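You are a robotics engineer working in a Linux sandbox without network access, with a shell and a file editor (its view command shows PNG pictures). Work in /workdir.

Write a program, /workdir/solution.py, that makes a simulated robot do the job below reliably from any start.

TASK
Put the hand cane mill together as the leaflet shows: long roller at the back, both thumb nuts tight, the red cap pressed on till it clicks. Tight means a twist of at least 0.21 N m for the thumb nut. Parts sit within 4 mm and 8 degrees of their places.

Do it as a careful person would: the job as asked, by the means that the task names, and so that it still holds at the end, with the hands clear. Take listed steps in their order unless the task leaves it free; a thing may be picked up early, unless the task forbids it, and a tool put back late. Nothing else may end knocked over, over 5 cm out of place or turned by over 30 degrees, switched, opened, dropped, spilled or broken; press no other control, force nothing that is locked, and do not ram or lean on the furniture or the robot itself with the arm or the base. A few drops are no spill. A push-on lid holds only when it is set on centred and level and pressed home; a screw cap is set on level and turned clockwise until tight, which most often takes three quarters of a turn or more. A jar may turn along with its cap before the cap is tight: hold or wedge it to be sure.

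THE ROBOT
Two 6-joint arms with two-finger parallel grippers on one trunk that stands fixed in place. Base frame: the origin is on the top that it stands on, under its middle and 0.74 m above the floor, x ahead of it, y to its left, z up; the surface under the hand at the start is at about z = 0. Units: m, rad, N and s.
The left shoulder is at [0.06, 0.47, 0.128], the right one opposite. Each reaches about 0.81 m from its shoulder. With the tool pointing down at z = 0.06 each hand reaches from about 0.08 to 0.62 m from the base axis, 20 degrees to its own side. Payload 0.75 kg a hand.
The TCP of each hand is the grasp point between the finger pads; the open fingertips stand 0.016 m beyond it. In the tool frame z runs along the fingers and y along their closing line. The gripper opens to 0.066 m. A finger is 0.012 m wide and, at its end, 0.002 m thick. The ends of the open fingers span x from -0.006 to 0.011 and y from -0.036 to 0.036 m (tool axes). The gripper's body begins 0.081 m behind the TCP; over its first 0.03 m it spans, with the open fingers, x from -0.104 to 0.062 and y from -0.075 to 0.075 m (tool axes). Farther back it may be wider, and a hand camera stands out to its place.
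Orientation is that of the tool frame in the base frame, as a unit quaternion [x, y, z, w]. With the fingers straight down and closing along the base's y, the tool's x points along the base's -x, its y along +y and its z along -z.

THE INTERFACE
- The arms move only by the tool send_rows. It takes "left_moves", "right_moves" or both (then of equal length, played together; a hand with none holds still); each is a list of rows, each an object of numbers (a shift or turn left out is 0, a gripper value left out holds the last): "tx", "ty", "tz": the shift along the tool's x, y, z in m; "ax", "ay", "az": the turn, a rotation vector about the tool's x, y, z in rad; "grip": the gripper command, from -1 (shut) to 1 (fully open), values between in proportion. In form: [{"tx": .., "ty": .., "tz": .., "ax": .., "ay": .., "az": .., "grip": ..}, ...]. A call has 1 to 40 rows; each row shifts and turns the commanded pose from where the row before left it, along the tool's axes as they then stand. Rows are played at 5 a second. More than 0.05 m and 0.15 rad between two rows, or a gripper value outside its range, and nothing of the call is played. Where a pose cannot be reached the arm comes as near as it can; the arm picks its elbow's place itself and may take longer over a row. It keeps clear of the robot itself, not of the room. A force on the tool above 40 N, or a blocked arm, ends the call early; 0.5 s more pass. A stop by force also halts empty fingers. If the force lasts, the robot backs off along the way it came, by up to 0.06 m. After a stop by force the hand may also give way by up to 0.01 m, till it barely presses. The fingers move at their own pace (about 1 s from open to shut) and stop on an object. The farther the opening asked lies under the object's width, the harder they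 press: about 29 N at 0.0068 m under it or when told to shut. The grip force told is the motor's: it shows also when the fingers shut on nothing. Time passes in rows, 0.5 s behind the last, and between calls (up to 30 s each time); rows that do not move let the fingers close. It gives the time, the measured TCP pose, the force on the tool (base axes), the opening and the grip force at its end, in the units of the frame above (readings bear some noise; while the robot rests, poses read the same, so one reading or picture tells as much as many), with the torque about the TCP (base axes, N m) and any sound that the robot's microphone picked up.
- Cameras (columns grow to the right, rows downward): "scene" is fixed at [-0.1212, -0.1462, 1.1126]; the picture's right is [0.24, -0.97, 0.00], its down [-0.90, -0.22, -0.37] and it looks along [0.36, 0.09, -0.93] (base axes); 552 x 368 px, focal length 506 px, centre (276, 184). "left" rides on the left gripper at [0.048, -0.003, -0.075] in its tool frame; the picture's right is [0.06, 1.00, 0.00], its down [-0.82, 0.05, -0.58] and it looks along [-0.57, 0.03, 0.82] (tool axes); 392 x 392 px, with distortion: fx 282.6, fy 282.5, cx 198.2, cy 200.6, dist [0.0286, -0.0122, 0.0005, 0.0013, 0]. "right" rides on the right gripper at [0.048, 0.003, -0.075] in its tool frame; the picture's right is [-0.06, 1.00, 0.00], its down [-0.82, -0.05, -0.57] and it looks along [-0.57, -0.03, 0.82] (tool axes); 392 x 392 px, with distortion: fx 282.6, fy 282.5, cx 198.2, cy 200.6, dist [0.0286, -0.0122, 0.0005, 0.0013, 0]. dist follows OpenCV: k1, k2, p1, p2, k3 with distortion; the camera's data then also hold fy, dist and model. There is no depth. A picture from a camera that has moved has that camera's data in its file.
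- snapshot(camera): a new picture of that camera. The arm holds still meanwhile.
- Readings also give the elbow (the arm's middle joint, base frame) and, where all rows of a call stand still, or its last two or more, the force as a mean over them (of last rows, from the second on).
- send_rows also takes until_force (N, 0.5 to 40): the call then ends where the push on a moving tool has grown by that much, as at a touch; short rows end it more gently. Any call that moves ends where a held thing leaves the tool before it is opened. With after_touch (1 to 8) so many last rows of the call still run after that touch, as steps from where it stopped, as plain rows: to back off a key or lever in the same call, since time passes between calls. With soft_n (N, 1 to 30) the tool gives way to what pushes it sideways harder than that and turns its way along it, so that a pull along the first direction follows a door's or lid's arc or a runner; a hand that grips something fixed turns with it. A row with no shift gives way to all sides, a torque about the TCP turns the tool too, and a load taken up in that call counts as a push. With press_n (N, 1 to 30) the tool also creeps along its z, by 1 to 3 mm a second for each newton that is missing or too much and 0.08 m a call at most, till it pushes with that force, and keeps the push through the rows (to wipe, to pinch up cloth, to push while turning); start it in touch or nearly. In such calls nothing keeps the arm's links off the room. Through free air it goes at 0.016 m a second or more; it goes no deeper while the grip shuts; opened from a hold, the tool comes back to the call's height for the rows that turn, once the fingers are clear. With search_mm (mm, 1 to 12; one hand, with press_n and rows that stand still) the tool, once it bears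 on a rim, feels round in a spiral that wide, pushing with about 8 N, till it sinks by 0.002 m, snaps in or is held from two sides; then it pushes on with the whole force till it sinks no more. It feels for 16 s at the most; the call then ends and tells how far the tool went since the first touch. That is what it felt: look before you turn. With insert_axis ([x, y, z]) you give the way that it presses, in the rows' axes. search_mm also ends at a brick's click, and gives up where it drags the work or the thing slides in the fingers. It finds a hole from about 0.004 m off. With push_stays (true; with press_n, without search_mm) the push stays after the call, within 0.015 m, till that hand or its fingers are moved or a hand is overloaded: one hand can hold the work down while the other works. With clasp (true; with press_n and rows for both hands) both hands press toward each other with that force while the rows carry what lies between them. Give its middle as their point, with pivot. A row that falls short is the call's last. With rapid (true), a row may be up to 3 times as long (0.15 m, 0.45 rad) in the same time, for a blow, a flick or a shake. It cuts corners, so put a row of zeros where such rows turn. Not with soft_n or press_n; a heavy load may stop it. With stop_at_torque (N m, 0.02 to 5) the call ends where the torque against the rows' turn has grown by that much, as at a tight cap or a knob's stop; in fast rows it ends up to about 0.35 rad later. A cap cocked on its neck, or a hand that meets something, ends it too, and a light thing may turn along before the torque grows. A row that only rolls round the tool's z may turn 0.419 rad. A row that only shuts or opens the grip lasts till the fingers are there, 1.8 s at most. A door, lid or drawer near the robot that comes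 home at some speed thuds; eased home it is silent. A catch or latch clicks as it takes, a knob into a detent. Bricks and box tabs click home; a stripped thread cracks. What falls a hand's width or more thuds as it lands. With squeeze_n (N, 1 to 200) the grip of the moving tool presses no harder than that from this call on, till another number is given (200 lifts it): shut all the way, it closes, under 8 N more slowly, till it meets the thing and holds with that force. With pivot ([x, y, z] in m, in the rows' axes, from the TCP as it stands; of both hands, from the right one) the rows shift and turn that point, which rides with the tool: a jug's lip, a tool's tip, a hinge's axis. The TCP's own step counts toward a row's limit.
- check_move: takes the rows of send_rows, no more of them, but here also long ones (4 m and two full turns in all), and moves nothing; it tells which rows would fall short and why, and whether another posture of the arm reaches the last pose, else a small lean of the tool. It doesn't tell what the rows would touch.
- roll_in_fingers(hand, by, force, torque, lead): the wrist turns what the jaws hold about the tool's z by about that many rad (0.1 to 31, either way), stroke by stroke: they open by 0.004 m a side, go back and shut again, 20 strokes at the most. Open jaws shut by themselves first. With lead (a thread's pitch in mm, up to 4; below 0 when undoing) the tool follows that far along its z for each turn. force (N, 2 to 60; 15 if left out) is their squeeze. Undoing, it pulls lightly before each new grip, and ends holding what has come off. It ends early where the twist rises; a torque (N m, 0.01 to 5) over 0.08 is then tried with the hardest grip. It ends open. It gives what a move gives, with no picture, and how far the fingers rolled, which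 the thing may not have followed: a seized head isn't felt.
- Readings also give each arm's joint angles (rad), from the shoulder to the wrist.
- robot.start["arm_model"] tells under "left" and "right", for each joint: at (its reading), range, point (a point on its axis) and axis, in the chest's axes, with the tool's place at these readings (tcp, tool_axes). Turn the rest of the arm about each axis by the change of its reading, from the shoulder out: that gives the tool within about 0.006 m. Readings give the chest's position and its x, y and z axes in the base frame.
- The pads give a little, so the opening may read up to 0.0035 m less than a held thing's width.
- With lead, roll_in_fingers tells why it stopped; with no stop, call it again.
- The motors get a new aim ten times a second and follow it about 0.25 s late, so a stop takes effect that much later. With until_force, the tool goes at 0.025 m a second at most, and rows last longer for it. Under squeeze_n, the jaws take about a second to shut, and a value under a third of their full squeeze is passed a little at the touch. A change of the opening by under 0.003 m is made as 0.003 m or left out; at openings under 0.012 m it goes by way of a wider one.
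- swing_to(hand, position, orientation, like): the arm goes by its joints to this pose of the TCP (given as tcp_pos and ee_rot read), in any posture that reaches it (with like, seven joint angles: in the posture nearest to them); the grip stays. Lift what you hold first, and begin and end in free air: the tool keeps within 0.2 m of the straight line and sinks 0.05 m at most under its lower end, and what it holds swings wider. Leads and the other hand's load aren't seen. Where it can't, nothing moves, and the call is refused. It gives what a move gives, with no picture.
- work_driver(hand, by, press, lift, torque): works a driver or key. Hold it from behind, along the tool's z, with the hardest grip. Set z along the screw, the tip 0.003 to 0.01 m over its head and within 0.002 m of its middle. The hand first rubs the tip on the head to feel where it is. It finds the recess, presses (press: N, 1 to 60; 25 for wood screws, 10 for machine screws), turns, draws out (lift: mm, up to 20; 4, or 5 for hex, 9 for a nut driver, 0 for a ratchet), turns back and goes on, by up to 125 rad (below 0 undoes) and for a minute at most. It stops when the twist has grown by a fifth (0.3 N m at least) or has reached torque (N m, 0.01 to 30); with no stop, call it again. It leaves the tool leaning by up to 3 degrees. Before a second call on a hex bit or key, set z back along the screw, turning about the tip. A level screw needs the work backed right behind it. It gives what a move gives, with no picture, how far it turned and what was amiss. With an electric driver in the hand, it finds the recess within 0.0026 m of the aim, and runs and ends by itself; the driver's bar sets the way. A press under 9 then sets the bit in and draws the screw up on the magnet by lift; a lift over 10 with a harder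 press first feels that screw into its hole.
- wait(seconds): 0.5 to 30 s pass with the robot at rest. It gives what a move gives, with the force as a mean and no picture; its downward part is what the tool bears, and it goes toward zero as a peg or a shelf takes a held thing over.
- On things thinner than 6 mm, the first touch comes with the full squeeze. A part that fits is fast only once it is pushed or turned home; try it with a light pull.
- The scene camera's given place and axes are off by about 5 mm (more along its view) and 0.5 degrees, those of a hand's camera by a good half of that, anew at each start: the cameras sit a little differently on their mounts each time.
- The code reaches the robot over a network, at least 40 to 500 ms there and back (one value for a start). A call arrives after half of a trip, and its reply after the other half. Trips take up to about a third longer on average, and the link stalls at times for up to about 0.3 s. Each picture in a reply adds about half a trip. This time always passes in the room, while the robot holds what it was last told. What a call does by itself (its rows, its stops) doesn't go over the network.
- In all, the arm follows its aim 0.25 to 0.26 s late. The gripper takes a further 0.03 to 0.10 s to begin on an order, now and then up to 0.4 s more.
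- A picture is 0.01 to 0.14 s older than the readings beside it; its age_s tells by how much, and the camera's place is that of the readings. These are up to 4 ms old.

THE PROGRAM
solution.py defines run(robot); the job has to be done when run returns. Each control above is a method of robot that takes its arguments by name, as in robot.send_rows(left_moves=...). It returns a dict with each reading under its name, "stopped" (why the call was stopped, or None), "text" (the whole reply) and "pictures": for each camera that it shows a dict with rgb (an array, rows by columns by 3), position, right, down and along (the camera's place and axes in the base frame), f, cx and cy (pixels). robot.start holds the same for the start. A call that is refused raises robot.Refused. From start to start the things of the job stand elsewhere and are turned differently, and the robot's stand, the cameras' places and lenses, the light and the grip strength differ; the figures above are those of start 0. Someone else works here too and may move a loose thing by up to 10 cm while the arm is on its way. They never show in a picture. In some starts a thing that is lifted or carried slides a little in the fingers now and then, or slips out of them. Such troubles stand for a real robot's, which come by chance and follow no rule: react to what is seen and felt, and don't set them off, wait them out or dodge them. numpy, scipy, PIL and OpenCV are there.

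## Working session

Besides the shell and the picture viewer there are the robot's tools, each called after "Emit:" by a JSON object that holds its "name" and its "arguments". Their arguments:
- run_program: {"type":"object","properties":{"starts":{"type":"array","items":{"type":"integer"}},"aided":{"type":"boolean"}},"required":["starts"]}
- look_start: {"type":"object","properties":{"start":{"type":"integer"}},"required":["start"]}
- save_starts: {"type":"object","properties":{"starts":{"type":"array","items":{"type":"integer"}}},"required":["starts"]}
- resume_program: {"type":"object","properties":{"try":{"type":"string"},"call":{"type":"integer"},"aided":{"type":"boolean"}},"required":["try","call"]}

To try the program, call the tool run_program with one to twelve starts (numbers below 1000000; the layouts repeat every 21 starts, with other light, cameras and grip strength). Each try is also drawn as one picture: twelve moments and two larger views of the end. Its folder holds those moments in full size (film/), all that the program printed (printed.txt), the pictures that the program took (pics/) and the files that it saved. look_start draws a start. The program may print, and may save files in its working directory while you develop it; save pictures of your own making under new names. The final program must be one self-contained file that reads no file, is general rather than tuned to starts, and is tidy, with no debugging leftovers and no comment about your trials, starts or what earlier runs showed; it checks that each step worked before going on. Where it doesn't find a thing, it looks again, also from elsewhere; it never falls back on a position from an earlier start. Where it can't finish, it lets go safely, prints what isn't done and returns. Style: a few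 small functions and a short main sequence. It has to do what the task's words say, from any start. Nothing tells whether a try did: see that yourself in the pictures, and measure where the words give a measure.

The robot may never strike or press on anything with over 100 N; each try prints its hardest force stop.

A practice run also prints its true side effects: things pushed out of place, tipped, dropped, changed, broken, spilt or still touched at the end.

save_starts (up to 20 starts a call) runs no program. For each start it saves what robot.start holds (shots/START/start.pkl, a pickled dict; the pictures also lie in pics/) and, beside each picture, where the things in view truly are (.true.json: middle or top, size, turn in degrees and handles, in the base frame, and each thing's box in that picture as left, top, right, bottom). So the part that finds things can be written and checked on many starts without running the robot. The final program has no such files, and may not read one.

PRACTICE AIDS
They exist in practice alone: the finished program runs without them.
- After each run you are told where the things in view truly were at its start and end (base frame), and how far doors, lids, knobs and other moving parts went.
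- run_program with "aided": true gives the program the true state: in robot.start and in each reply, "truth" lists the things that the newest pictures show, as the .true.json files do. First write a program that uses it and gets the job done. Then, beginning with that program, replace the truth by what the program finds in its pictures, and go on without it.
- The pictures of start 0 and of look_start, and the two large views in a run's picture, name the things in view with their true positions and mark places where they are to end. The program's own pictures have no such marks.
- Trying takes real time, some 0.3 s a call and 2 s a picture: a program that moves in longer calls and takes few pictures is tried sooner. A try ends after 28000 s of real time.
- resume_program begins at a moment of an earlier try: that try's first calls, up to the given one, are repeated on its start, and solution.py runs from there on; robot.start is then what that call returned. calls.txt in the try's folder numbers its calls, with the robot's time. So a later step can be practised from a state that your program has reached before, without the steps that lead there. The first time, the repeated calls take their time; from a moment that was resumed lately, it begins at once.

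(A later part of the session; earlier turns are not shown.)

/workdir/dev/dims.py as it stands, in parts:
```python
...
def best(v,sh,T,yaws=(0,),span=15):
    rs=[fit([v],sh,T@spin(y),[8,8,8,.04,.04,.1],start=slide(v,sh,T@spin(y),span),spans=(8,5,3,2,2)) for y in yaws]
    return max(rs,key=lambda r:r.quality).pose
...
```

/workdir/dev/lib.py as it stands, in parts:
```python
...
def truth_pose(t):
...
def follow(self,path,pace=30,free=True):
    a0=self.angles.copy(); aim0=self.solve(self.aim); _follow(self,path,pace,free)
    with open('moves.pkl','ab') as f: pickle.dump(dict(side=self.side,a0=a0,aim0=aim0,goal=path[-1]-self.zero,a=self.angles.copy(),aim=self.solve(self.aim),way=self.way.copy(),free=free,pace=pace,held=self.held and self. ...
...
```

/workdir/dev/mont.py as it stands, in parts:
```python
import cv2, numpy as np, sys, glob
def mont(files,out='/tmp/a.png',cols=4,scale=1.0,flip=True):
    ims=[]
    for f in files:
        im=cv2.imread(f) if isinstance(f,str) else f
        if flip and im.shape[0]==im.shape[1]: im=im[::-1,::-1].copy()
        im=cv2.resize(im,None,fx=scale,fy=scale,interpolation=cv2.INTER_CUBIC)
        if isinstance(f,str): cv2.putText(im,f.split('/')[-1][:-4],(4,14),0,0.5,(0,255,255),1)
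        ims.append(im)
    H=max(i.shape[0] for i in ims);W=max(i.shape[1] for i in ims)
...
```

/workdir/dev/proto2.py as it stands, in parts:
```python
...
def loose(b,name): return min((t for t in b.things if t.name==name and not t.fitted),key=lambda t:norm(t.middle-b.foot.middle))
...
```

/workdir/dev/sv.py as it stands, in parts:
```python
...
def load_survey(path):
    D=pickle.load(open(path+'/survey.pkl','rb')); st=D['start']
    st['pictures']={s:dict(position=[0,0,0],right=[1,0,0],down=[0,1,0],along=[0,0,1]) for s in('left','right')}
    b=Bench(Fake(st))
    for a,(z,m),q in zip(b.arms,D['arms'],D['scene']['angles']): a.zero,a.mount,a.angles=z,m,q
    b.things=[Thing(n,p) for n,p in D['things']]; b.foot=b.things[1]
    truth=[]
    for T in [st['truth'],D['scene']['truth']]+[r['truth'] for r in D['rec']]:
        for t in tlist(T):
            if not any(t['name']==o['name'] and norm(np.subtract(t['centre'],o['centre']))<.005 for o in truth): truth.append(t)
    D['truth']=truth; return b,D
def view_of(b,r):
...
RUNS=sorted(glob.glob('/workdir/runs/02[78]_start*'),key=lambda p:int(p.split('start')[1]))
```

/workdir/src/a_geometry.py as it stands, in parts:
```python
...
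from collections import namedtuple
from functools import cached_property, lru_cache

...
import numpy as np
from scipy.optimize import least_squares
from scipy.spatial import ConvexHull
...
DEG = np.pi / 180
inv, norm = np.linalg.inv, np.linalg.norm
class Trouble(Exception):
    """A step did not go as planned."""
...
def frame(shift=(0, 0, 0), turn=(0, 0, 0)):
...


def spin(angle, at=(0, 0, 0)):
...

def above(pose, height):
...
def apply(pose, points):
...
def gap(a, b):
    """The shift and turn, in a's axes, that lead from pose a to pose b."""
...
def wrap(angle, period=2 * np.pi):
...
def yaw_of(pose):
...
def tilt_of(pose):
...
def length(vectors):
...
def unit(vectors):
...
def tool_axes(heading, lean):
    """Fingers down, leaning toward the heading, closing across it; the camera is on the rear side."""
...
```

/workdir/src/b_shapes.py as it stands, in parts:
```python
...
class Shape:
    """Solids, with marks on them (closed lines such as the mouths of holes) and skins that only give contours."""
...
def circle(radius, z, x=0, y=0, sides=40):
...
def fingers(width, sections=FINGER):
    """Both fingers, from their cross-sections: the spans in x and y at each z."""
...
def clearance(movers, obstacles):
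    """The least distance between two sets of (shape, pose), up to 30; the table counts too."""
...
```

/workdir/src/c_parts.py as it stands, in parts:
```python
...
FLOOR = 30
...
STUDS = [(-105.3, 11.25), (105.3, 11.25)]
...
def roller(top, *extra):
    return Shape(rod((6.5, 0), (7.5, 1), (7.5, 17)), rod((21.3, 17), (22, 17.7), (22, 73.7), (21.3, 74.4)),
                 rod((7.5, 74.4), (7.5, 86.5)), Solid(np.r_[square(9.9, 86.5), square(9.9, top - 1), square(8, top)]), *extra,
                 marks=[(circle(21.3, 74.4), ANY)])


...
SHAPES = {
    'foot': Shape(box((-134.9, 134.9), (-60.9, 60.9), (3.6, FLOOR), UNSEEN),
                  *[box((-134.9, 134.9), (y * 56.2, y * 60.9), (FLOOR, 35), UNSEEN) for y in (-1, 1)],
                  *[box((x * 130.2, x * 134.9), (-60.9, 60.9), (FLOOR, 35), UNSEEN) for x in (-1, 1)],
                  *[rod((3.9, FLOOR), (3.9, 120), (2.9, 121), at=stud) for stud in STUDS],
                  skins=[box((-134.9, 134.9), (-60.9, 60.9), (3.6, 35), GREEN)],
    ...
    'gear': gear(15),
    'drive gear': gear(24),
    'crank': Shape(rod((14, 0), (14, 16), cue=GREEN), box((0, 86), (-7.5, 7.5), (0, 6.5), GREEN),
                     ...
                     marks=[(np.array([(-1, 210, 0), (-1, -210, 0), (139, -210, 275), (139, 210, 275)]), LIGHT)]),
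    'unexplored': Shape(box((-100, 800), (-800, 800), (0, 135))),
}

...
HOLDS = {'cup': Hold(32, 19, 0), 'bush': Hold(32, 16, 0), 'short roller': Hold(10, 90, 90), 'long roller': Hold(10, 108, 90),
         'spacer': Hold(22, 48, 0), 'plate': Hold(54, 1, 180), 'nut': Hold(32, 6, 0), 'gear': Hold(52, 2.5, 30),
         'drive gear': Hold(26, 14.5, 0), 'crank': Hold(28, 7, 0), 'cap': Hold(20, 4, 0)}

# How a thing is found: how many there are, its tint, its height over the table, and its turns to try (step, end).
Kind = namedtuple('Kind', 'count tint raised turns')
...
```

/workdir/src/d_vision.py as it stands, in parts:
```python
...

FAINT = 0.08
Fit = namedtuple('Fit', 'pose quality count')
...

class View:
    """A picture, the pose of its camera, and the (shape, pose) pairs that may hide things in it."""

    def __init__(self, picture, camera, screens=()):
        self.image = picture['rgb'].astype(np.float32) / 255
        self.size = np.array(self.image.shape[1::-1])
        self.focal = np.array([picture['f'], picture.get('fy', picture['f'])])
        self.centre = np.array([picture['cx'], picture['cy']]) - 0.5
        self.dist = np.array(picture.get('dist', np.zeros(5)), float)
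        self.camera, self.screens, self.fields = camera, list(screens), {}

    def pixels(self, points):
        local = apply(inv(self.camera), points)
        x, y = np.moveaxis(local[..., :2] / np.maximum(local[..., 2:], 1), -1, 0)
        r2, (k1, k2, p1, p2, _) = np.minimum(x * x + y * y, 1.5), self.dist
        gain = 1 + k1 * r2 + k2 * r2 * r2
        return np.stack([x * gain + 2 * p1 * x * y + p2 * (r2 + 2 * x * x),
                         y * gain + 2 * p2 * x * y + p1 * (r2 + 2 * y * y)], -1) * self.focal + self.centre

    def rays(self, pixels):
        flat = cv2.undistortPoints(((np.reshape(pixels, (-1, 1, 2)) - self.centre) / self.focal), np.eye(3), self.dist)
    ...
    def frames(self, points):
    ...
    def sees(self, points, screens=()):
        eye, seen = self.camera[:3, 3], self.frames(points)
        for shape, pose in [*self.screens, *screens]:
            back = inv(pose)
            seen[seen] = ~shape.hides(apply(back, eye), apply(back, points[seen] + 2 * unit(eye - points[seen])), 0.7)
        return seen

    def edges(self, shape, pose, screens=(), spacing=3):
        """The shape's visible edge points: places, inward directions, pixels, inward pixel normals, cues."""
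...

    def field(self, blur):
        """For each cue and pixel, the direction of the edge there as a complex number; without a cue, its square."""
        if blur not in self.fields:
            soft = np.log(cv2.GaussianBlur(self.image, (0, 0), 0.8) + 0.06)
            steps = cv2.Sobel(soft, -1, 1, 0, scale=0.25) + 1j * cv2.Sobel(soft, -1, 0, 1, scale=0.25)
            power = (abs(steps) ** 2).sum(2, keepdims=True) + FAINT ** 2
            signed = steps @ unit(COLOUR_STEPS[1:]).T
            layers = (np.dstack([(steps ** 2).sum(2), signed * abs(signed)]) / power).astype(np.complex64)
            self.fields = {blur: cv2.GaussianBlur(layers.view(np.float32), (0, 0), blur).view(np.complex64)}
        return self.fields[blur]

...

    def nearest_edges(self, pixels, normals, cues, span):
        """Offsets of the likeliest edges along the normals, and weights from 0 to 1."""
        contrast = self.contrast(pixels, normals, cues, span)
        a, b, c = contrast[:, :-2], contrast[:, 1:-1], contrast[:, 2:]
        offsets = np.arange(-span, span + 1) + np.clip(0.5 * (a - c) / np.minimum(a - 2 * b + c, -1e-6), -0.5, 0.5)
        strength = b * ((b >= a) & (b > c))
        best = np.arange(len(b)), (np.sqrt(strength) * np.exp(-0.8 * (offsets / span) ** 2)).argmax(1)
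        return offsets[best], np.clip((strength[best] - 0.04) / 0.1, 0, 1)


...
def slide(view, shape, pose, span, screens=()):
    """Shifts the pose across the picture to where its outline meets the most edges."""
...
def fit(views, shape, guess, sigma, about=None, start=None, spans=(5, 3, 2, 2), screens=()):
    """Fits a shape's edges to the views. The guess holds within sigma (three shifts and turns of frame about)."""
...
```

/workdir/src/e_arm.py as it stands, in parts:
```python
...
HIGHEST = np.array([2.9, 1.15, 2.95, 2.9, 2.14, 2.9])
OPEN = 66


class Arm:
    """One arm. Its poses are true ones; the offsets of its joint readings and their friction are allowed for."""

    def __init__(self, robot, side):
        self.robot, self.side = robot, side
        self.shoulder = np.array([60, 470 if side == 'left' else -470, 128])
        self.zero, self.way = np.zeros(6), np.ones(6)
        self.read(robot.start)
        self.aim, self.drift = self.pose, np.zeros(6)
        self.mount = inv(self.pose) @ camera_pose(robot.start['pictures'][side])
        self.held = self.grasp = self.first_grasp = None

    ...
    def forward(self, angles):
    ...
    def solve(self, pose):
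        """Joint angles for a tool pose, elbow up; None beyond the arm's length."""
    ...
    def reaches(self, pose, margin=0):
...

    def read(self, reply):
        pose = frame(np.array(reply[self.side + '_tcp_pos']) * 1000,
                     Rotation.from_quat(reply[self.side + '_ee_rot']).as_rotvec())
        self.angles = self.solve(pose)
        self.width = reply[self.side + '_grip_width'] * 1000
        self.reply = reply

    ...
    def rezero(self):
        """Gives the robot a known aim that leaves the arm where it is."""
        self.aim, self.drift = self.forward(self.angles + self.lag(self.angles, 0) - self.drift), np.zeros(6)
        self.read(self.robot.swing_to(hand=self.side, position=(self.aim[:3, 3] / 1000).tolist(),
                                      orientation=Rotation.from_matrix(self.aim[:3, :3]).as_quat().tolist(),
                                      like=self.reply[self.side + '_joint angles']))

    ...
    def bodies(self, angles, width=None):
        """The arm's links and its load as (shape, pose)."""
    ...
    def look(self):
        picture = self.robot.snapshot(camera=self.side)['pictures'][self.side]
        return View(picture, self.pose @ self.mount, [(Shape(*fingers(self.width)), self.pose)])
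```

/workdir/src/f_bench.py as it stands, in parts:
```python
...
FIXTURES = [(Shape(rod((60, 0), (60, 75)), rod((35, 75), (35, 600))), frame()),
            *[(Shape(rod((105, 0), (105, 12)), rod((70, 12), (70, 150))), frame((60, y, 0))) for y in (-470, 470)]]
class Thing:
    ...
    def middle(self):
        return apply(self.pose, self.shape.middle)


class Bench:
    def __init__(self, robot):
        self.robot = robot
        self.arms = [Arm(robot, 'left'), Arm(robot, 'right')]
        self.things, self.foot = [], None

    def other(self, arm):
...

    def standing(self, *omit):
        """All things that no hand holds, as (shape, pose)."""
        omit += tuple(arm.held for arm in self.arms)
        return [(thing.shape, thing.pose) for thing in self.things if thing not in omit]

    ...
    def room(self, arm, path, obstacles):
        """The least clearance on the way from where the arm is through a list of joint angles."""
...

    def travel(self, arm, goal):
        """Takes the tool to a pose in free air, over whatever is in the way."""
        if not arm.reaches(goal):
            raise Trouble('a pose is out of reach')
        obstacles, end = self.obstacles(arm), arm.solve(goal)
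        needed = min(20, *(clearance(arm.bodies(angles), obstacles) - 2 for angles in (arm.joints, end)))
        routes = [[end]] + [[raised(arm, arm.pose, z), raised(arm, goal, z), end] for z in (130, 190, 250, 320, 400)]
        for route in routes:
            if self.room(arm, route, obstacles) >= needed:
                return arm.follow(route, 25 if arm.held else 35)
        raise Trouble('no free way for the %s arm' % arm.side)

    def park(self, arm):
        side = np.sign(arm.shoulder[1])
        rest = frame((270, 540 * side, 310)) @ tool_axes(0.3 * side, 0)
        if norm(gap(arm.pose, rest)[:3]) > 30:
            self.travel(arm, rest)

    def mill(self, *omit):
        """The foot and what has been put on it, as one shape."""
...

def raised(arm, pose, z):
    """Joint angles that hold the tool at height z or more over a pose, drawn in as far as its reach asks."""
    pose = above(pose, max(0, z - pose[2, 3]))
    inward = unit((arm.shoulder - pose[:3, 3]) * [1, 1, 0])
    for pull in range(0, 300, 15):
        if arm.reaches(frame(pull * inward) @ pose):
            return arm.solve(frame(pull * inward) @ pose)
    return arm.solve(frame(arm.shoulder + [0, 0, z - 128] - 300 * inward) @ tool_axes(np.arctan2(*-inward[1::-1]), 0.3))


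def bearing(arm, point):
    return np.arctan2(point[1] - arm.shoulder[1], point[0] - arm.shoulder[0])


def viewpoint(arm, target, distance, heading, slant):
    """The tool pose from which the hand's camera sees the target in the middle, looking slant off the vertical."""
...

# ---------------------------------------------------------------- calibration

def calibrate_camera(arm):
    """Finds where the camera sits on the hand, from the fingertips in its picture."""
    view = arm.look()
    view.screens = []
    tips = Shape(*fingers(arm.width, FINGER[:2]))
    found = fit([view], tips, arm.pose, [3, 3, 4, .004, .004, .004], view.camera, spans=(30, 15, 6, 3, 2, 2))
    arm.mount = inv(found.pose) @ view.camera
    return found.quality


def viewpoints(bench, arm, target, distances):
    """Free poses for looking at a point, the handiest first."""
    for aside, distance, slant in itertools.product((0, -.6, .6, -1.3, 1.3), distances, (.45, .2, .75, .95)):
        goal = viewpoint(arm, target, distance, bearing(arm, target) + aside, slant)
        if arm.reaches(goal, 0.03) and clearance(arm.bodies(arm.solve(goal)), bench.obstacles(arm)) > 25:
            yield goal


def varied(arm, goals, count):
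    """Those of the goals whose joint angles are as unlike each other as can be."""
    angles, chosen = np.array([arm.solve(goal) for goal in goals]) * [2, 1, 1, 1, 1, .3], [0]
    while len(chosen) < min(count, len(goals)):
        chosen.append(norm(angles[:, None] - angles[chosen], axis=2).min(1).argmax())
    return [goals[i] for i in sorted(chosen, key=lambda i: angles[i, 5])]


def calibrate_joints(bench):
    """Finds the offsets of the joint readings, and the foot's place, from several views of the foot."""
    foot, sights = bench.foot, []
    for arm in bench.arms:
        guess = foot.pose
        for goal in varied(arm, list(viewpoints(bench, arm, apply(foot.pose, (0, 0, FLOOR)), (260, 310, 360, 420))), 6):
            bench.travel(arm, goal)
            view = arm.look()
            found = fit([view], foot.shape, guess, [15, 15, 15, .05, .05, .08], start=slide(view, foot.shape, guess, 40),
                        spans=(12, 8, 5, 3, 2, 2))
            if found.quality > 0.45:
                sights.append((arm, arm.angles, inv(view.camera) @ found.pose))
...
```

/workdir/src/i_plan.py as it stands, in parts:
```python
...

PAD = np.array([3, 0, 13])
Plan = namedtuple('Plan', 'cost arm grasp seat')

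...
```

```bash
cd /workdir && python3 - <<'E'
def sub(p,pairs):
    s=open(p).read()
    for a,b in pairs:
        assert a in s,(p,a); s=s.replace(a,b)
    open(p,'w').write(s)
def cut(p,a,b,new):
    s=open(p).read(); i=s.index(a); j=s.index(b,i) if b else len(s); open(p,'w').write(s[:i]+new+s[j:])
sub('src/a_geometry.py',[("import least_squares","import least_squares, linear_sum_assignment")])
sub('src/c_parts.py',[("marks=[(circle(21.3, 74.4), ANY)])","marks=[(circle(21.3, 74.4), ANY), (circle(21.3, 17), ANY)])"),
 ("    'unexplored': Shape(box((-100, 800), (-800, 800), (0, 135))),\n","    'wall': Shape(box((0, 100), (-800, 800), (0, 600))),\n    'unexplored': Shape(box((-100, 800), (-800, 800), (0, 135))),\n")])
cut('src/c_parts.py','# How a thing is found',None,'''# How a thing is found: how many there are, its tint, the heights that it may stand at, and its turns in degrees.
Kind = namedtuple('Kind', 'count tint heights turns')
ROUND, ANY_TURN = [0], np.arange(0, 360, 7.5)
KINDS = {'leaflet': Kind(1, None, [0], range(-30, 31, 4)), 'foot': Kind(1, GREEN, [0], ANY_TURN),
         'plate': Kind(1, GREEN, [14], ANY_TURN), 'rack': Kind(1, BRASS, [0], ANY_TURN[:24]),
         'crank': Kind(1, GREEN, [0], ANY_TURN), 'drive gear': Kind(1, BRASS, [0], [0, 10, 20]),
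         'bush': Kind(3, BRASS, [0], ROUND), 'cap': Kind(1, RED, [0], ROUND), 'nut': Kind(2, ANY, [0], ROUND),
         'gear': Kind(2, ANY, [0], [0, 10, 20]), 'cup': Kind(1, ANY, [0], ROUND), 'spacer': Kind(2, ANY, [0], ROUND),
         'long roller': Kind(1, ANY, [0, 7], [0, 45]), 'short roller': Kind(2, ANY, [0, 7], [0, 45])}
MAY_LIE = 'spacer', 'long roller', 'short roller'
''')
cut('src/d_vision.py','class View:','    def pixels','''class View:
    """A picture, the pose of its camera, and the robot's parts, as (shape, pose), that may hide things in it."""

    def __init__(self, picture, camera, screens=()):
        self.image = picture['rgb'].astype(np.float32) / 255
        self.size = np.array(self.image.shape[1::-1])
        self.focal = np.array([picture['f'], picture.get('fy', picture['f'])])
        self.centre = np.array([picture['cx'], picture['cy']]) - 0.5
        self.dist = np.array(picture.get('dist', np.zeros(5)), float)
        self.camera, self.screens = camera, [(shape, inv(camera) @ pose) for shape, pose in screens]
        self.arm = self.angles = self.blur = self.field = None

''')
sub('src/d_vision.py',[("for shape, pose in [*self.screens, *screens]:\n            back = inv(pose)\n","for shape, pose in [*[(shape, self.camera @ pose) for shape, pose in self.screens], *screens]:\n            back = inv(pose)\n")])
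cut('src/d_vision.py','    def field(self','    def nearest_edges','''    def directions(self, blur):
        """For each pixel and cue, the direction of the edge there as x and y; without a cue, its angle is doubled."""
        if blur != self.blur:
            soft = np.log(cv2.GaussianBlur(self.image, (0, 0), 0.8) + 0.06)
            steps = cv2.Sobel(soft, -1, 1, 0, scale=0.25) + 1j * cv2.Sobel(soft, -1, 0, 1, scale=0.25)
            signed = steps @ unit(COLOUR_STEPS[1:]).T
            layers = np.dstack([(steps ** 2).sum(2), signed * abs(signed)]) / (length(abs(steps)) ** 2 + FAINT ** 2)[..., None]
            layers = cv2.GaussianBlur(layers.astype(np.complex64).view(np.float32), (0, 0), blur)
            self.blur, self.field = blur, (127 * layers).astype(np.int8).reshape(*layers.shape[:2], -1, 2)
        return self.field

    def support(self, pixels, normals, cues, blur):
        """Up to 1 where the picture has edges of the given kinds and directions; about 0 on chance ones."""
        x, y = np.moveaxis(np.clip(pixels + 0.5, 0, self.size - 1).astype(int), -1, 0)
        wanted = (normals @ [1, 1j]) ** np.where(cues > 0, 1, 2) / 127
        found = self.directions(blur)[y, x, cues]
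        return found[..., 0] * wanted.real + found[..., 1] * wanted.imag

    @cached_property
    def tints(self):
        """For each pixel a bit for each tint that is near it; ANY's is for greys that differ from the table's."""
        soft = np.log(cv2.GaussianBlur(self.image, (0, 0), 1.3) + 0.03)
        light = soft.mean(2)
        hue = (soft - light[..., None]) @ COLOUR_STEPS.T
        table = np.log(cv2.medianBlur((self.image.mean(2) * 255).astype(np.uint8), 71) / 255 + 0.03)
        tints = np.where(hue.max(2) > 0.45, hue.argmax(2), np.where(abs(light - table) > 0.14, ANY, UNSEEN))
        return sum(cv2.morphologyEx(np.uint8(tints == tint), cv2.MORPH_CLOSE, np.ones((19, 19))) << tint
                   for tint in (ANY, GREEN, BRASS, RED))

''')
sub('src/d_vision.py',[("FAINT = 0.08","FAINT = 0.06")])
sub('src/e_arm.py',[("        self.shoulder = np.array([60, 470 if side == 'left' else -470, 128])\n        self.zero, self.way = np.zeros(6), np.ones(6)\n",
"        self.shoulder = np.array([60, 470 if side == 'left' else -470, 128])\n        self.zero, self.shift, self.way = np.zeros(6), np.zeros(3), np.ones(6)\n"),
("reply[self.side + '_tcp_pos']) * 1000,","reply[self.side + '_tcp_pos']) * 1000 + self.shift,"),
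("position=(self.aim[:3, 3] / 1000).tolist()","position=((self.aim[:3, 3] - self.shift) / 1000).tolist()"),
("    def read(self, reply):",'''    def camera(self, angles, errors):
        """Where the camera is at the given readings if joints, shoulder and camera are off by further errors."""
        return frame(errors[6:9]) @ self.forward(angles + self.zero + errors[:6]) @ swivel(errors[9:]) @ self.mount

    def correct(self, errors):
        self.zero, self.mount = self.zero + errors[:6], swivel(errors[9:]) @ self.mount
        self.shift, self.shoulder, self.aim = self.shift + errors[6:9], self.shoulder + errors[6:9], frame(errors[6:9]) @ self.aim

    def read(self, reply):'''),
("        return View(picture, self.pose @ self.mount, [(Shape(*fingers(self.width)), self.pose)])",
"        view = View(picture, self.pose @ self.mount, [(Shape(*fingers(self.width)), self.pose)])\n        view.arm, view.angles = self, self.angles\n        return view"),
("OPEN = 66\n",'''OPEN = 66
PAD = np.array([3, 0, 13])


def swivel(turn):
    """A turn about the tool's x and y that leaves the fingertips where they are."""
    return frame(PAD, (*turn, 0)) @ frame(-PAD)
''')])
sub('src/i_plan.py',[("PAD = np.array([3, 0, 13])\n","")])
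cut('src/f_bench.py','    def travel','    def park','''    def routes(self, arm, goal):
        """Ways to a pose, the shortest first; the longer ones pass over the tallest of the loose things."""
        start, end, lowest = arm.pose, arm.solve(goal), 0
        if norm((goal - start)[:2, 3]) < 100:
            yield [end]
        else:
            hanging = start[2, 3] - min(apply(pose, shape.points)[:, 2].min() for shape, pose in arm.bodies(arm.joints))
            lowest = hanging + 15 + max((thing.top for thing in self.loose() if thing is not arm.held), default=0)
        for tucked, z in itertools.product((None, 300), sorted({max(z, lowest) for z in (130, 190, 250, 320, 400)})):
            yield [raised(arm, start, z), raised(arm, start, z, tucked), raised(arm, goal, z, tucked), raised(arm, goal, z), end]

    def travel(self, arm, goal):
        """Takes the tool to a pose in free air, over whatever is in the way."""
        if not arm.reaches(goal):
            raise Trouble('a pose is out of reach')
        obstacles = self.obstacles(arm)
        needed = min(20, *(clearance(arm.bodies(angles), obstacles) - 2 for angles in (arm.joints, arm.solve(goal))))
        for route in self.routes(arm, goal):
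            if self.room(arm, route, obstacles) >= needed:
                return arm.follow(route, 25 if arm.held else 35)
        raise Trouble('no free way for the %s arm' % arm.side)

''')
cut('src/f_bench.py','def raised','def bearing','''def raised(arm, pose, z, radius=None):
    """Joint angles that hold the tool at height z or more over a pose, drawn in to a radius or as its reach asks."""
    pose, outward = above(pose, max(0, z - pose[2, 3])), (pose[:3, 3] - arm.shoulder) * [1, 1, 0]
    for pull in np.arange(max(0, norm(outward) - (radius or np.inf)), 400, 15):
        if arm.reaches(frame(-pull * unit(outward)) @ pose):
            return arm.solve(frame(-pull * unit(outward)) @ pose)
    return arm.solve(frame(arm.shoulder + [0, 0, z - 128] + 300 * unit(outward)) @ tool_axes(bearing(arm, pose[:3, 3]), 0.3))


''')
cut('src/f_bench.py','# ---------------------------------------------------------------- calibration',None,'''def viewpoints(bench, arm, target, distances):
    """Free poses for looking at a point, the handiest first."""
    for aside, distance, slant in itertools.product((0, -.6, .6, -1.3, 1.3), distances, (.45, .2, .75, .95)):
        goal = viewpoint(arm, np.array(target), distance, bearing(arm, target) + aside, slant)
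        if arm.reaches(goal, 0.03) and clearance(arm.bodies(arm.solve(goal)), bench.obstacles(arm)) > 25:
            yield goal


def varied(arm, goals, count):
    """Those of the goals whose joint angles are as unlike each other as can be."""
    goals = list(goals)
    angles, chosen = np.reshape([arm.solve(goal) for goal in goals], (-1, 6)) * [2, 1, 1, 1, 1, .3], [0][:len(goals)]
    while len(chosen) < min(count, len(goals)):
        chosen.append(norm(angles[:, None] - angles[chosen], axis=2).min(1).argmax())
    return [goals[i] for i in sorted(chosen, key=lambda i: angles[i, 5])]


def tour(bench, arm, goals):
    """Pictures from those of the poses that the arm can get to."""
    bench.park(bench.other(arm))
    views = []
    for goal in goals:
        with suppress(Trouble):
            bench.travel(arm, goal)
            views.append(arm.look())
    return views
''')
sub('src/a_geometry.py',[("from functools","from contextlib import suppress\nfrom functools")])
sub('src/f_bench.py',[("        return apply(self.pose, self.shape.middle)\n",'''        return apply(self.pose, self.shape.core)

    @property
    def top(self):
        return apply(self.pose, self.shape.points)[:, 2].max()

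    @property
    def lying(self):
        return tilt_of(self.pose) > 1
'''),("    def standing(self",'''    def loose(self, name=None):
        """The parts, or those of one name, that are not yet on the mill."""
        return [thing for thing in self.things if thing.name in HOLDS and not thing.fitted and name in (None, thing.name)]

    def missing(self, name):
        return KINDS[name].count - sum(thing.name == name for thing in self.things)

    def standing(self'''),("        self.things, self.foot = [], None\n",'''        self.things = []

    @property
    def foot(self):
        return next(thing for thing in self.things if thing.name == 'foot')
''')])
E
cat > src/g_finding.py <<'E'


# ---------------------------------------------------------------- finding things in pictures

Candidate = namedtuple('Candidate', 'score thing')


def resting_poses(name):
    """The ways in which a thing may rest with its core over the origin, in groups: standing, then lying."""
    shape, kind = SHAPES[name], KINDS[name]
    groups = [[spin(turn * DEG, (0, 0, z)) for turn in kind.turns for z in kind.heights]]
    if name in MAY_LIE:
        down = frame((0, 0, norm(shape.points[:, :2], axis=1).max()), (0, np.pi / 2, 0))
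        groups.append([spin(turn * DEG) @ down for turn in ANY_TURN[:24 if name == 'spacer' else 48]])
    return [[frame(-apply(pose, shape.core) * [1, 1, 0]) @ pose for pose in group] for group in groups]


def likely_spots(views, tint, height, spacing, screens):
    """Places on the table over which most pictures show the given tint."""
    spots = np.mgrid[-40:700:spacing, -740:740:spacing, height:height + 1].reshape(3, -1).T
    votes = np.zeros(len(spots))
    for view in views if tint is not None else ():
        seen = np.flatnonzero(view.frames(spots))
        x, y = view.pixels(spots[seen]).round().astype(int).T
        tinted = view.tints[y, x] >> tint & 1
        votes[seen] += np.where(tinted, 1, -0.3)
    spots = spots[(votes > 0) | (tint is None)]
    for shape, pose in screens:
        spots = spots[shape.distance(apply(inv(pose), spots)) > 8]
    return spots[sum(view.sees(spots, screens) for view in views) > 0] * [1, 1, 0]


def evidence(views, shape, pose, shifts, blur, screens):
    """For each shift of the pose, how far beyond chance the shape's outline meets edges in the views."""
    total, count = np.zeros(len(shifts)), 10
    for view in views:
        points, _, _, normals, cues = view.edges(shape, pose, screens, 5 * blur)
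        total += view.support(view.pixels(points + shifts[:, None]), normals, cues, blur).sum(1)
        count += len(points)
    return total / np.sqrt(count)


def best_views(views, point, screens):
    """The nearest views that show a point."""
    views = [view for view in views if view.sees(point[None], screens)[0]]
    return sorted(views, key=lambda view: norm(view.camera[:3, 3] - point))[:4]


def candidates(views, name, rests, screens):
    """The places at which a thing resting in one of the given ways fits the views best."""
    shape, rough, found = SHAPES[name], [], []
    spacing = max(3, round(shape.radius / 21))
    blur, core = 0.4 * min(spacing, 7), apply(rests[0], shape.core)
    spots = likely_spots(views, KINDS[name].tint, core[2], spacing, screens)
    tiles = np.unique(spots // (24 * spacing), axis=0, return_inverse=True)[1].ravel()
    for here in (spots[tiles == tile] for tile in set(tiles)):
        middle = here[length(here - here.mean(0)).argmin()]
        near = best_views(views, middle + core, screens)
        close = [(other, pose) for other, pose in screens if other.distance(apply(inv(pose), middle[None]))[0] < 200]
        for rest in rests:
            scores = evidence(near, shape, frame(middle) @ rest, here - middle, blur, close)
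            rough.append((scores.max(), frame(here[scores.argmax()]) @ rest))
    for _, pose in sorted(rough, key=lambda entry: -entry[0]):
        if len(found) < KINDS[name].count + 6 and all(abs(gap(pose, other)) @ [1, 1, 1, 20, 20, 5] > 12 for other in found):
            found.append(pose)
    for pose in found:
        near = best_views(views, apply(pose, shape.core), screens)
        pose = fit(near, shape, pose, (2 * spacing, 2 * spacing, .1, .001, .001, .15), frame(apply(pose, shape.core)),
                   spans=(spacing + 1, 3, 2), screens=screens).pose
        yield Candidate(evidence(near, shape, pose, np.zeros((1, 3)), blur, screens)[0], Thing(name, pose))


def locate(bench, views, names):
    """Adds the missing things of the given names to the bench, where they explain the views best."""
    wanted = [name for name in names for _ in range(bench.missing(name))]
    screens = [(thing.shape, thing.pose) for thing in bench.things if thing.name in KINDS] + FIXTURES
    found = sorted((candidate for name in dict.fromkeys(wanted) for rests in resting_poses(name)
                    for candidate in candidates(views, name, rests, screens)), key=lambda candidate: -candidate.score)
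    places = []
    for candidate in found:
        place = next((place for place in places if norm(place[0].thing.middle[:2] - candidate.thing.middle[:2]) < 32), None)
        places.append([candidate]) if place is None else place.append(candidate)
    table = [[next((candidate for candidate in place if candidate.thing.name == name), Candidate(0, None)) for place in places]
             for name in wanted]
    scores = np.reshape([candidate.score for row in table for candidate in row], (len(wanted), len(places)))
    for row, column in zip(*linear_sum_assignment(scores, maximize=True)):
        log('FOUND', wanted[row], round(scores[row, column], 1), np.sort(scores[row])[::-1][:4], np.sort(scores[:, column])[::-1][:4])
        if scores[row, column] > 2:
            bench.things.append(table[row][column].thing)


# ---------------------------------------------------------------- calibration

FOOT_POINTS = np.array([(x, y, FLOOR) for x in (-130, 0, 130) for y in (-58, 58)] + [(*stud, 120) for stud in STUDS])
READING_ERRORS = np.array([.04] * 6 + [2] * 3 + [.004] * 2)


def calibrate_camera(arm):
    """Finds where the camera sits on the hand, from the fingertips in its picture."""
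    view = arm.look()
    view.screens = []
    tips = Shape(*fingers(arm.width, FINGER[:2]))
    found = fit([view], tips, arm.pose, [3, 3, 4, .004, .004, .004], view.camera, spans=(30, 15, 6, 3, 2, 2))
    arm.mount = inv(found.pose) @ view.camera


def sightings(bench, views, things, span):
    """Where points of the things show: numbers of view and thing, the point on the thing, and its direction in the view."""
    for (v, view), (t, thing) in itertools.product(enumerate(views), enumerate(things)):
        whole = thing is bench.foot
        points = FOOT_POINTS if whole else thing.shape.core[None]
        points = points[view.frames(apply(thing.pose, points))]
        if len(points):
            screens = [(other.shape, other.pose) for other in things if other is not thing]
            found = fit([view], thing.shape, thing.pose, (15, 15, 15, .05, .05, .08) if whole else (15, 15, .1, .001, .001, .1),
                        start=slide(view, thing.shape, thing.pose, span, screens), screens=screens,
                        spans=(12, 8, 5, 3, 2, 2) if whole else (3, 2, 2))
            if found.quality > 0.5 and found.count > (150 if whole else 20):
                yield from ((v, t, point, unit(apply(inv(view.camera) @ found.pose, point))) for point in points)


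def calibrate(bench, views, span):
    """Corrects both arms' readings and the places of the things so that all views agree."""
    things = [thing for thing in bench.things if thing.name in ('foot', *HOLDS)]
    seen = list(sightings(bench, views, things, span))
    if len(seen) < 12:
        raise Trouble('the foot does not show well enough')
    which_view, which_thing, points, rays = map(np.array, zip(*seen))

    def unpack(values):
        errors = dict(zip(bench.arms, values[:22].reshape(2, -1) * READING_ERRORS))
        poses = [spin(turn / 20, thing.middle + [20 * x, 20 * y, 0]) @ frame(-thing.middle) @ thing.pose
                 for thing, (x, y, turn) in zip(things, values[22:].reshape(-1, 3))]
        return errors, np.array([view.arm.camera(view.angles, errors[view.arm]) for view in views]), np.array(poses)

    def misfit(values):
        _, cameras, poses = unpack(values)
        relative = inv(cameras)[which_view] @ poses[which_thing]
        expected = unit(np.einsum('nij,nj->ni', relative[:, :3, :3], points) + relative[:, :3, 3])
        return np.r_[(expected - rays)[:, :2].ravel() / 0.0015, values]

    errors, cameras, poses = unpack(least_squares(misfit, np.zeros(22 + 3 * len(things)), loss='soft_l1', ftol=1e-3).x)
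    for arm in bench.arms:
        arm.correct(errors[arm])
    for view, camera in zip(views, cameras):
        view.camera = camera
    for thing, pose in zip(things, poses):
        thing.pose = pose
    log('CAL', len(seen), [(arm.zero / DEG, arm.shift) for arm in bench.arms])
E
cat > dev/t14.py <<'E'
from sv import *
import lib
def log(*a):
    if a[0]=='FOUND': OUT.append(a[1:])
lib.log=log
def report(b,D,views,p):
    T=[truth_pose(t) for t in D['truth']]; T=[(n,P) for n,P in T if P is not None]; F=[P for n,P in T if n=='foot'][0]; E=[]; o=''
    for n,P in T:
        c=[t for t in b.things if t.name==n and t.lying==(tilt_of(P)>1) and norm(t.middle-apply(P,t.shape.core))<20]
        if c: E.append(c[0].middle-apply(P,c[0].shape.core))
        else: o+=f' MISSING {n}{P[:3,3].round()}'
        if c and abs(E[-1][2])>3: o+=f' Z {n}'
        if c and (n in('plate','crank','foot') or c[0].lying) and abs(wrap(yaw_of(c[0].pose@inv(P)),np.pi if c[0].lying else 2*np.pi))>.1: o+=f' YAW {n}'
    print(p[-8:],len(b.things),'err',np.mean(E,0)[:2],np.std(E,0)[:2],o,'|',' '.join(f"{n[:2]}{s}/{r[KINDS[n].count] if len(r)>KINDS[n].count else 0:.1f}/{c[1] if len(c)>1 else 0:.1f}" for n,s,r,c in OUT))
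for p in [RUNS[i] for i in map(int,sys.argv[1:])]:
    b,D=load_survey(p); OUT=[]; views=[]; t0=time.time(); tm=[]
    for a in b.arms: a.zero=a.zero*0
    for r in D['rec'][2:]: v=view_of(b,r); v.arm=b.arms[r['side']=='right']; v.angles=r['angles']; views.append(v)
    b.things=[]; scene=[View(*D['scene']['pic'],[x for a in b.arms for x in a.bodies(a.joints)])]
    for f in (lambda:locate(b,scene,['leaflet','foot']),lambda:calibrate(b,views,40),lambda:locate(b,views,['plate','rack','crank','drive gear','bush','cap','nut']),lambda:calibrate(b,views,14),lambda:locate(b,views,list(KINDS))):
        f(); tm.append(round(time.time()-t0))
    report(b,D,views,p); print(tm)
    pickle.dump(([(t.name,t.pose) for t in b.things],[v.camera for v in views]),open(p+'/found.pkl','wb'))
E
sed -i 's/; b.foot=b.things\[1\]$//' dev/sv.py; sed -i "/if n=='foot': bench.foot=bench.things\[-1\]/d" dev/lib.py
export OMP_NUM_THREADS=1 OPENBLAS_NUM_THREADS=1; cd dev; (python3 t14.py 0 4 > /tmp/o1 2>&1 &  python3 t14.py 6 7 > /tmp/o2 2>&1; wait); cat /tmp/o1 /tmp/o2
```

```text
Traceback (most recent call last):
  File "/workdir/dev/t14.py", line 21, in <module>
    f(); tm.append(round(time.time()-t0))
    ~^^
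  File "/workdir/dev/t14.py", line 20, in <lambda>
    for f in (lambda:locate(b,scene,['leaflet','foot']),lambda:calibrate(b,views,40),lambda:locate(b,views,['plate','rack','crank','drive gear','bush','cap','nut']),lambda:calibrate(b,views,14),lambda:locate(b,views,list(KINDS))):
                                                               ~~~~~~~~~^^^^^^^^^^^^
  File "/workdir/src/g_finding.py", line 127, in calibrate
    raise Trouble('the foot does not show well enough')
lib.Trouble: the foot does not show well enough
Traceback (most recent call last):
  File "/workdir/dev/t14.py", line 21, in <module>
    f(); tm.append(round(time.time()-t0))
    ~^^
  File "/workdir/dev/t14.py", line 20, in <lambda>
    for f in (lambda:locate(b,scene,['leaflet','foot']),lambda:calibrate(b,views,40),lambda:locate(b,views,['plate','rack','crank','drive gear','bush','cap','nut']),lambda:calibrate(b,views,14),lambda:locate(b,views,list(KINDS))):
                                                               ~~~~~~~~~^^^^^^^^^^^^
  File "/workdir/src/g_finding.py", line 127, in calibrate
    raise Trouble('the foot does not show well enough')
lib.Trouble: the foot does not show well enough
```

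```bash
cd /workdir/dev && export OMP_NUM_THREADS=1 OPENBLAS_NUM_THREADS=1 && python3 - <<'E'
from sv import *
import lib
lib.log=print
b,D=load_survey(RUNS[0]); print([(t.name,t.pose[:3,3]) for t in b.things])
b.things=[]; scene=[View(*D['scene']['pic'],[x for a in b.arms for x in a.bodies(a.joints)])]
locate(b,scene,['leaflet','foot']); print([(t.name,t.pose[:3,3],yaw_of(t.pose)) for t in b.things], SHAPES['foot'].core, SHAPES['leaflet'].core)
print(len(likely_spots(scene,GREEN,17,8,FIXTURES)))
E
```

```text
[('unexplored', array([0., 0., 0.])), ('foot', array([ 224.49, -140.95,    0.  ])), ('leaflet', array([ 548.7 , -101.63,    0.  ]))]
FOUND leaflet 1.4 [1.36 1.15 0.73 0.67] [1.36 0.  ]
FOUND foot 1.3 [1.27 0.69 0.6  0.56] [1.27 0.  ]
[] [ 0.   0.  16.8] [ 85.    0.  137.5]
734
```

```bash
cd /workdir && sed -i 's/np.zeros((1, 3)), blur, screens)\[0\]/np.zeros((1, 3)), 1.2, screens)[0]/; s/blur, core = 0.4 \* min(spacing, 7), apply/blur, core = 1.2 if spacing == 3 else 2.8, apply/' src/g_finding.py; export OMP_NUM_THREADS=1 OPENBLAS_NUM_THREADS=1; cd dev; (python3 t14.py 0 4 > /tmp/o1 2>&1 &  python3 t14.py 6 7 > /tmp/o2 2>&1; wait); cat /tmp/o1 /tmp/o2
```

```text
Still running in the background as job /tmp/bash_jobs.1000/d753720f832a (pid 6295).
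```

```bash
ps aux | grep t14 | head; cat /tmp/o1 /tmp/o2; free -m
```

```text
agent     6322  0.0  0.0   4320  2688 ?        S    15:10   0:00 grep t14
7_start0 19 err [2.82 5.55] [5.13 2.39]  YAW short roller | le5.5/2.2/0.0 fo3.5/1.4/0.0 pl6.7/5.0/0.0 ra3.1/2.7/1.2 cr3.3/1.4/0.9 dr2.0/2.2/1.2 bu5.8/2.5/5.8 bu4.2/2.5/4.2 bu6.1/2.5/6.1 ca1.6/0.1/0.0 nu8.2/5.2/8.2 nu8.1/5.2/8.1 ca1.6/0.1/1.6 ge4.7/1.6/4.7 ge2.2/1.6/2.4 cu5.7/2.3/0.0 sp5.6/3.1/5.6 sp4.3/3.1/4.3 lo7.7/5.9/6.2 sh4.1/4.1/4.1 sh6.4/4.1/6.4
[2, 4, 27, 29, 315]
7_start7 19 err [1.63 1.04] [1.84 1.7 ]  MISSING bush[616. 307.   0.] YAW short roller YAW spacer MISSING spacer[394. 582.   0.] | le5.4/2.4/0.0 fo3.1/1.5/0.0 pl5.6/3.9/1.0 ra5.6/3.2/1.8 cr2.0/1.2/0.0 dr2.1/1.9/2.1 bu3.7/2.2/4.4 bu6.5/2.2/6.5 bu2.5/2.2/2.5 ca1.8/0.0/3.4 nu5.4/4.6/5.4 nu7.4/4.6/7.4 cr2.3/1.0/2.1 ca1.8/0.0/1.6 ge5.3/2.1/5.3 ge3.7/2.1/3.7 cu5.4/2.9/0.0 sp4.0/3.1/4.0 sp3.3/3.1/3.3 lo6.1/4.5/5.3 sh4.4/4.4/4.4 sh4.5/4.4/4.5
[1, 3, 25, 27, 316]
_start10 19 err [ 1.04 -1.8 ] [1.23 0.69]  MISSING long roller[534. 494.  22.] MISSING short roller[620. 500.  22.] MISSING spacer[275. 443.   0.] | le4.1/2.3/0.0 fo2.7/1.2/0.0 pl6.6/4.7/1.2 ra4.4/2.7/1.5 cr2.8/1.3/0.0 dr5.2/2.1/2.0 bu5.5/2.3/5.5 bu5.5/2.3/5.5 bu5.3/2.3/5.3 ca1.8/0.0/0.0 nu7.3/5.0/7.3 nu8.0/5.0/8.0 ca1.8/0.0/1.8 ge5.4/2.4/5.4 ge4.9/2.4/4.9 cu6.7/3.0/2.4 sp7.3/2.7/7.3 sp2.9/2.7/2.9 lo3.3/3.5/2.1 sh6.0/3.0/6.0 sh3.3/3.0/3.3
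[2, 3, 26, 28, 307]
Traceback (most recent call last):
  File "/workdir/dev/t14.py", line 21, in <module>
    f(); tm.append(round(time.time()-t0))
    ~^^
  File "/workdir/dev/t14.py", line 20, in <lambda>
    for f in (lambda:locate(b,scene,['leaflet','foot']),lambda:calibrate(b,views,40),lambda:locate(b,views,['plate','rack','crank','drive gear','bush','cap','nut']),lambda:calibrate(b,views,14),lambda:locate(b,views,list(KINDS))):
                                                               ~~~~~~~~~^^^^^^^^^^^^
  File "/workdir/src/g_finding.py", line 127, in calibrate
    raise Trouble('the foot does not show well enough')
lib.Trouble: the foot does not show well enough
               total        used        free      shared  buff/cache   available
Mem:            3984         270        3803          13          69        3714
Swap:              0           0           0
```

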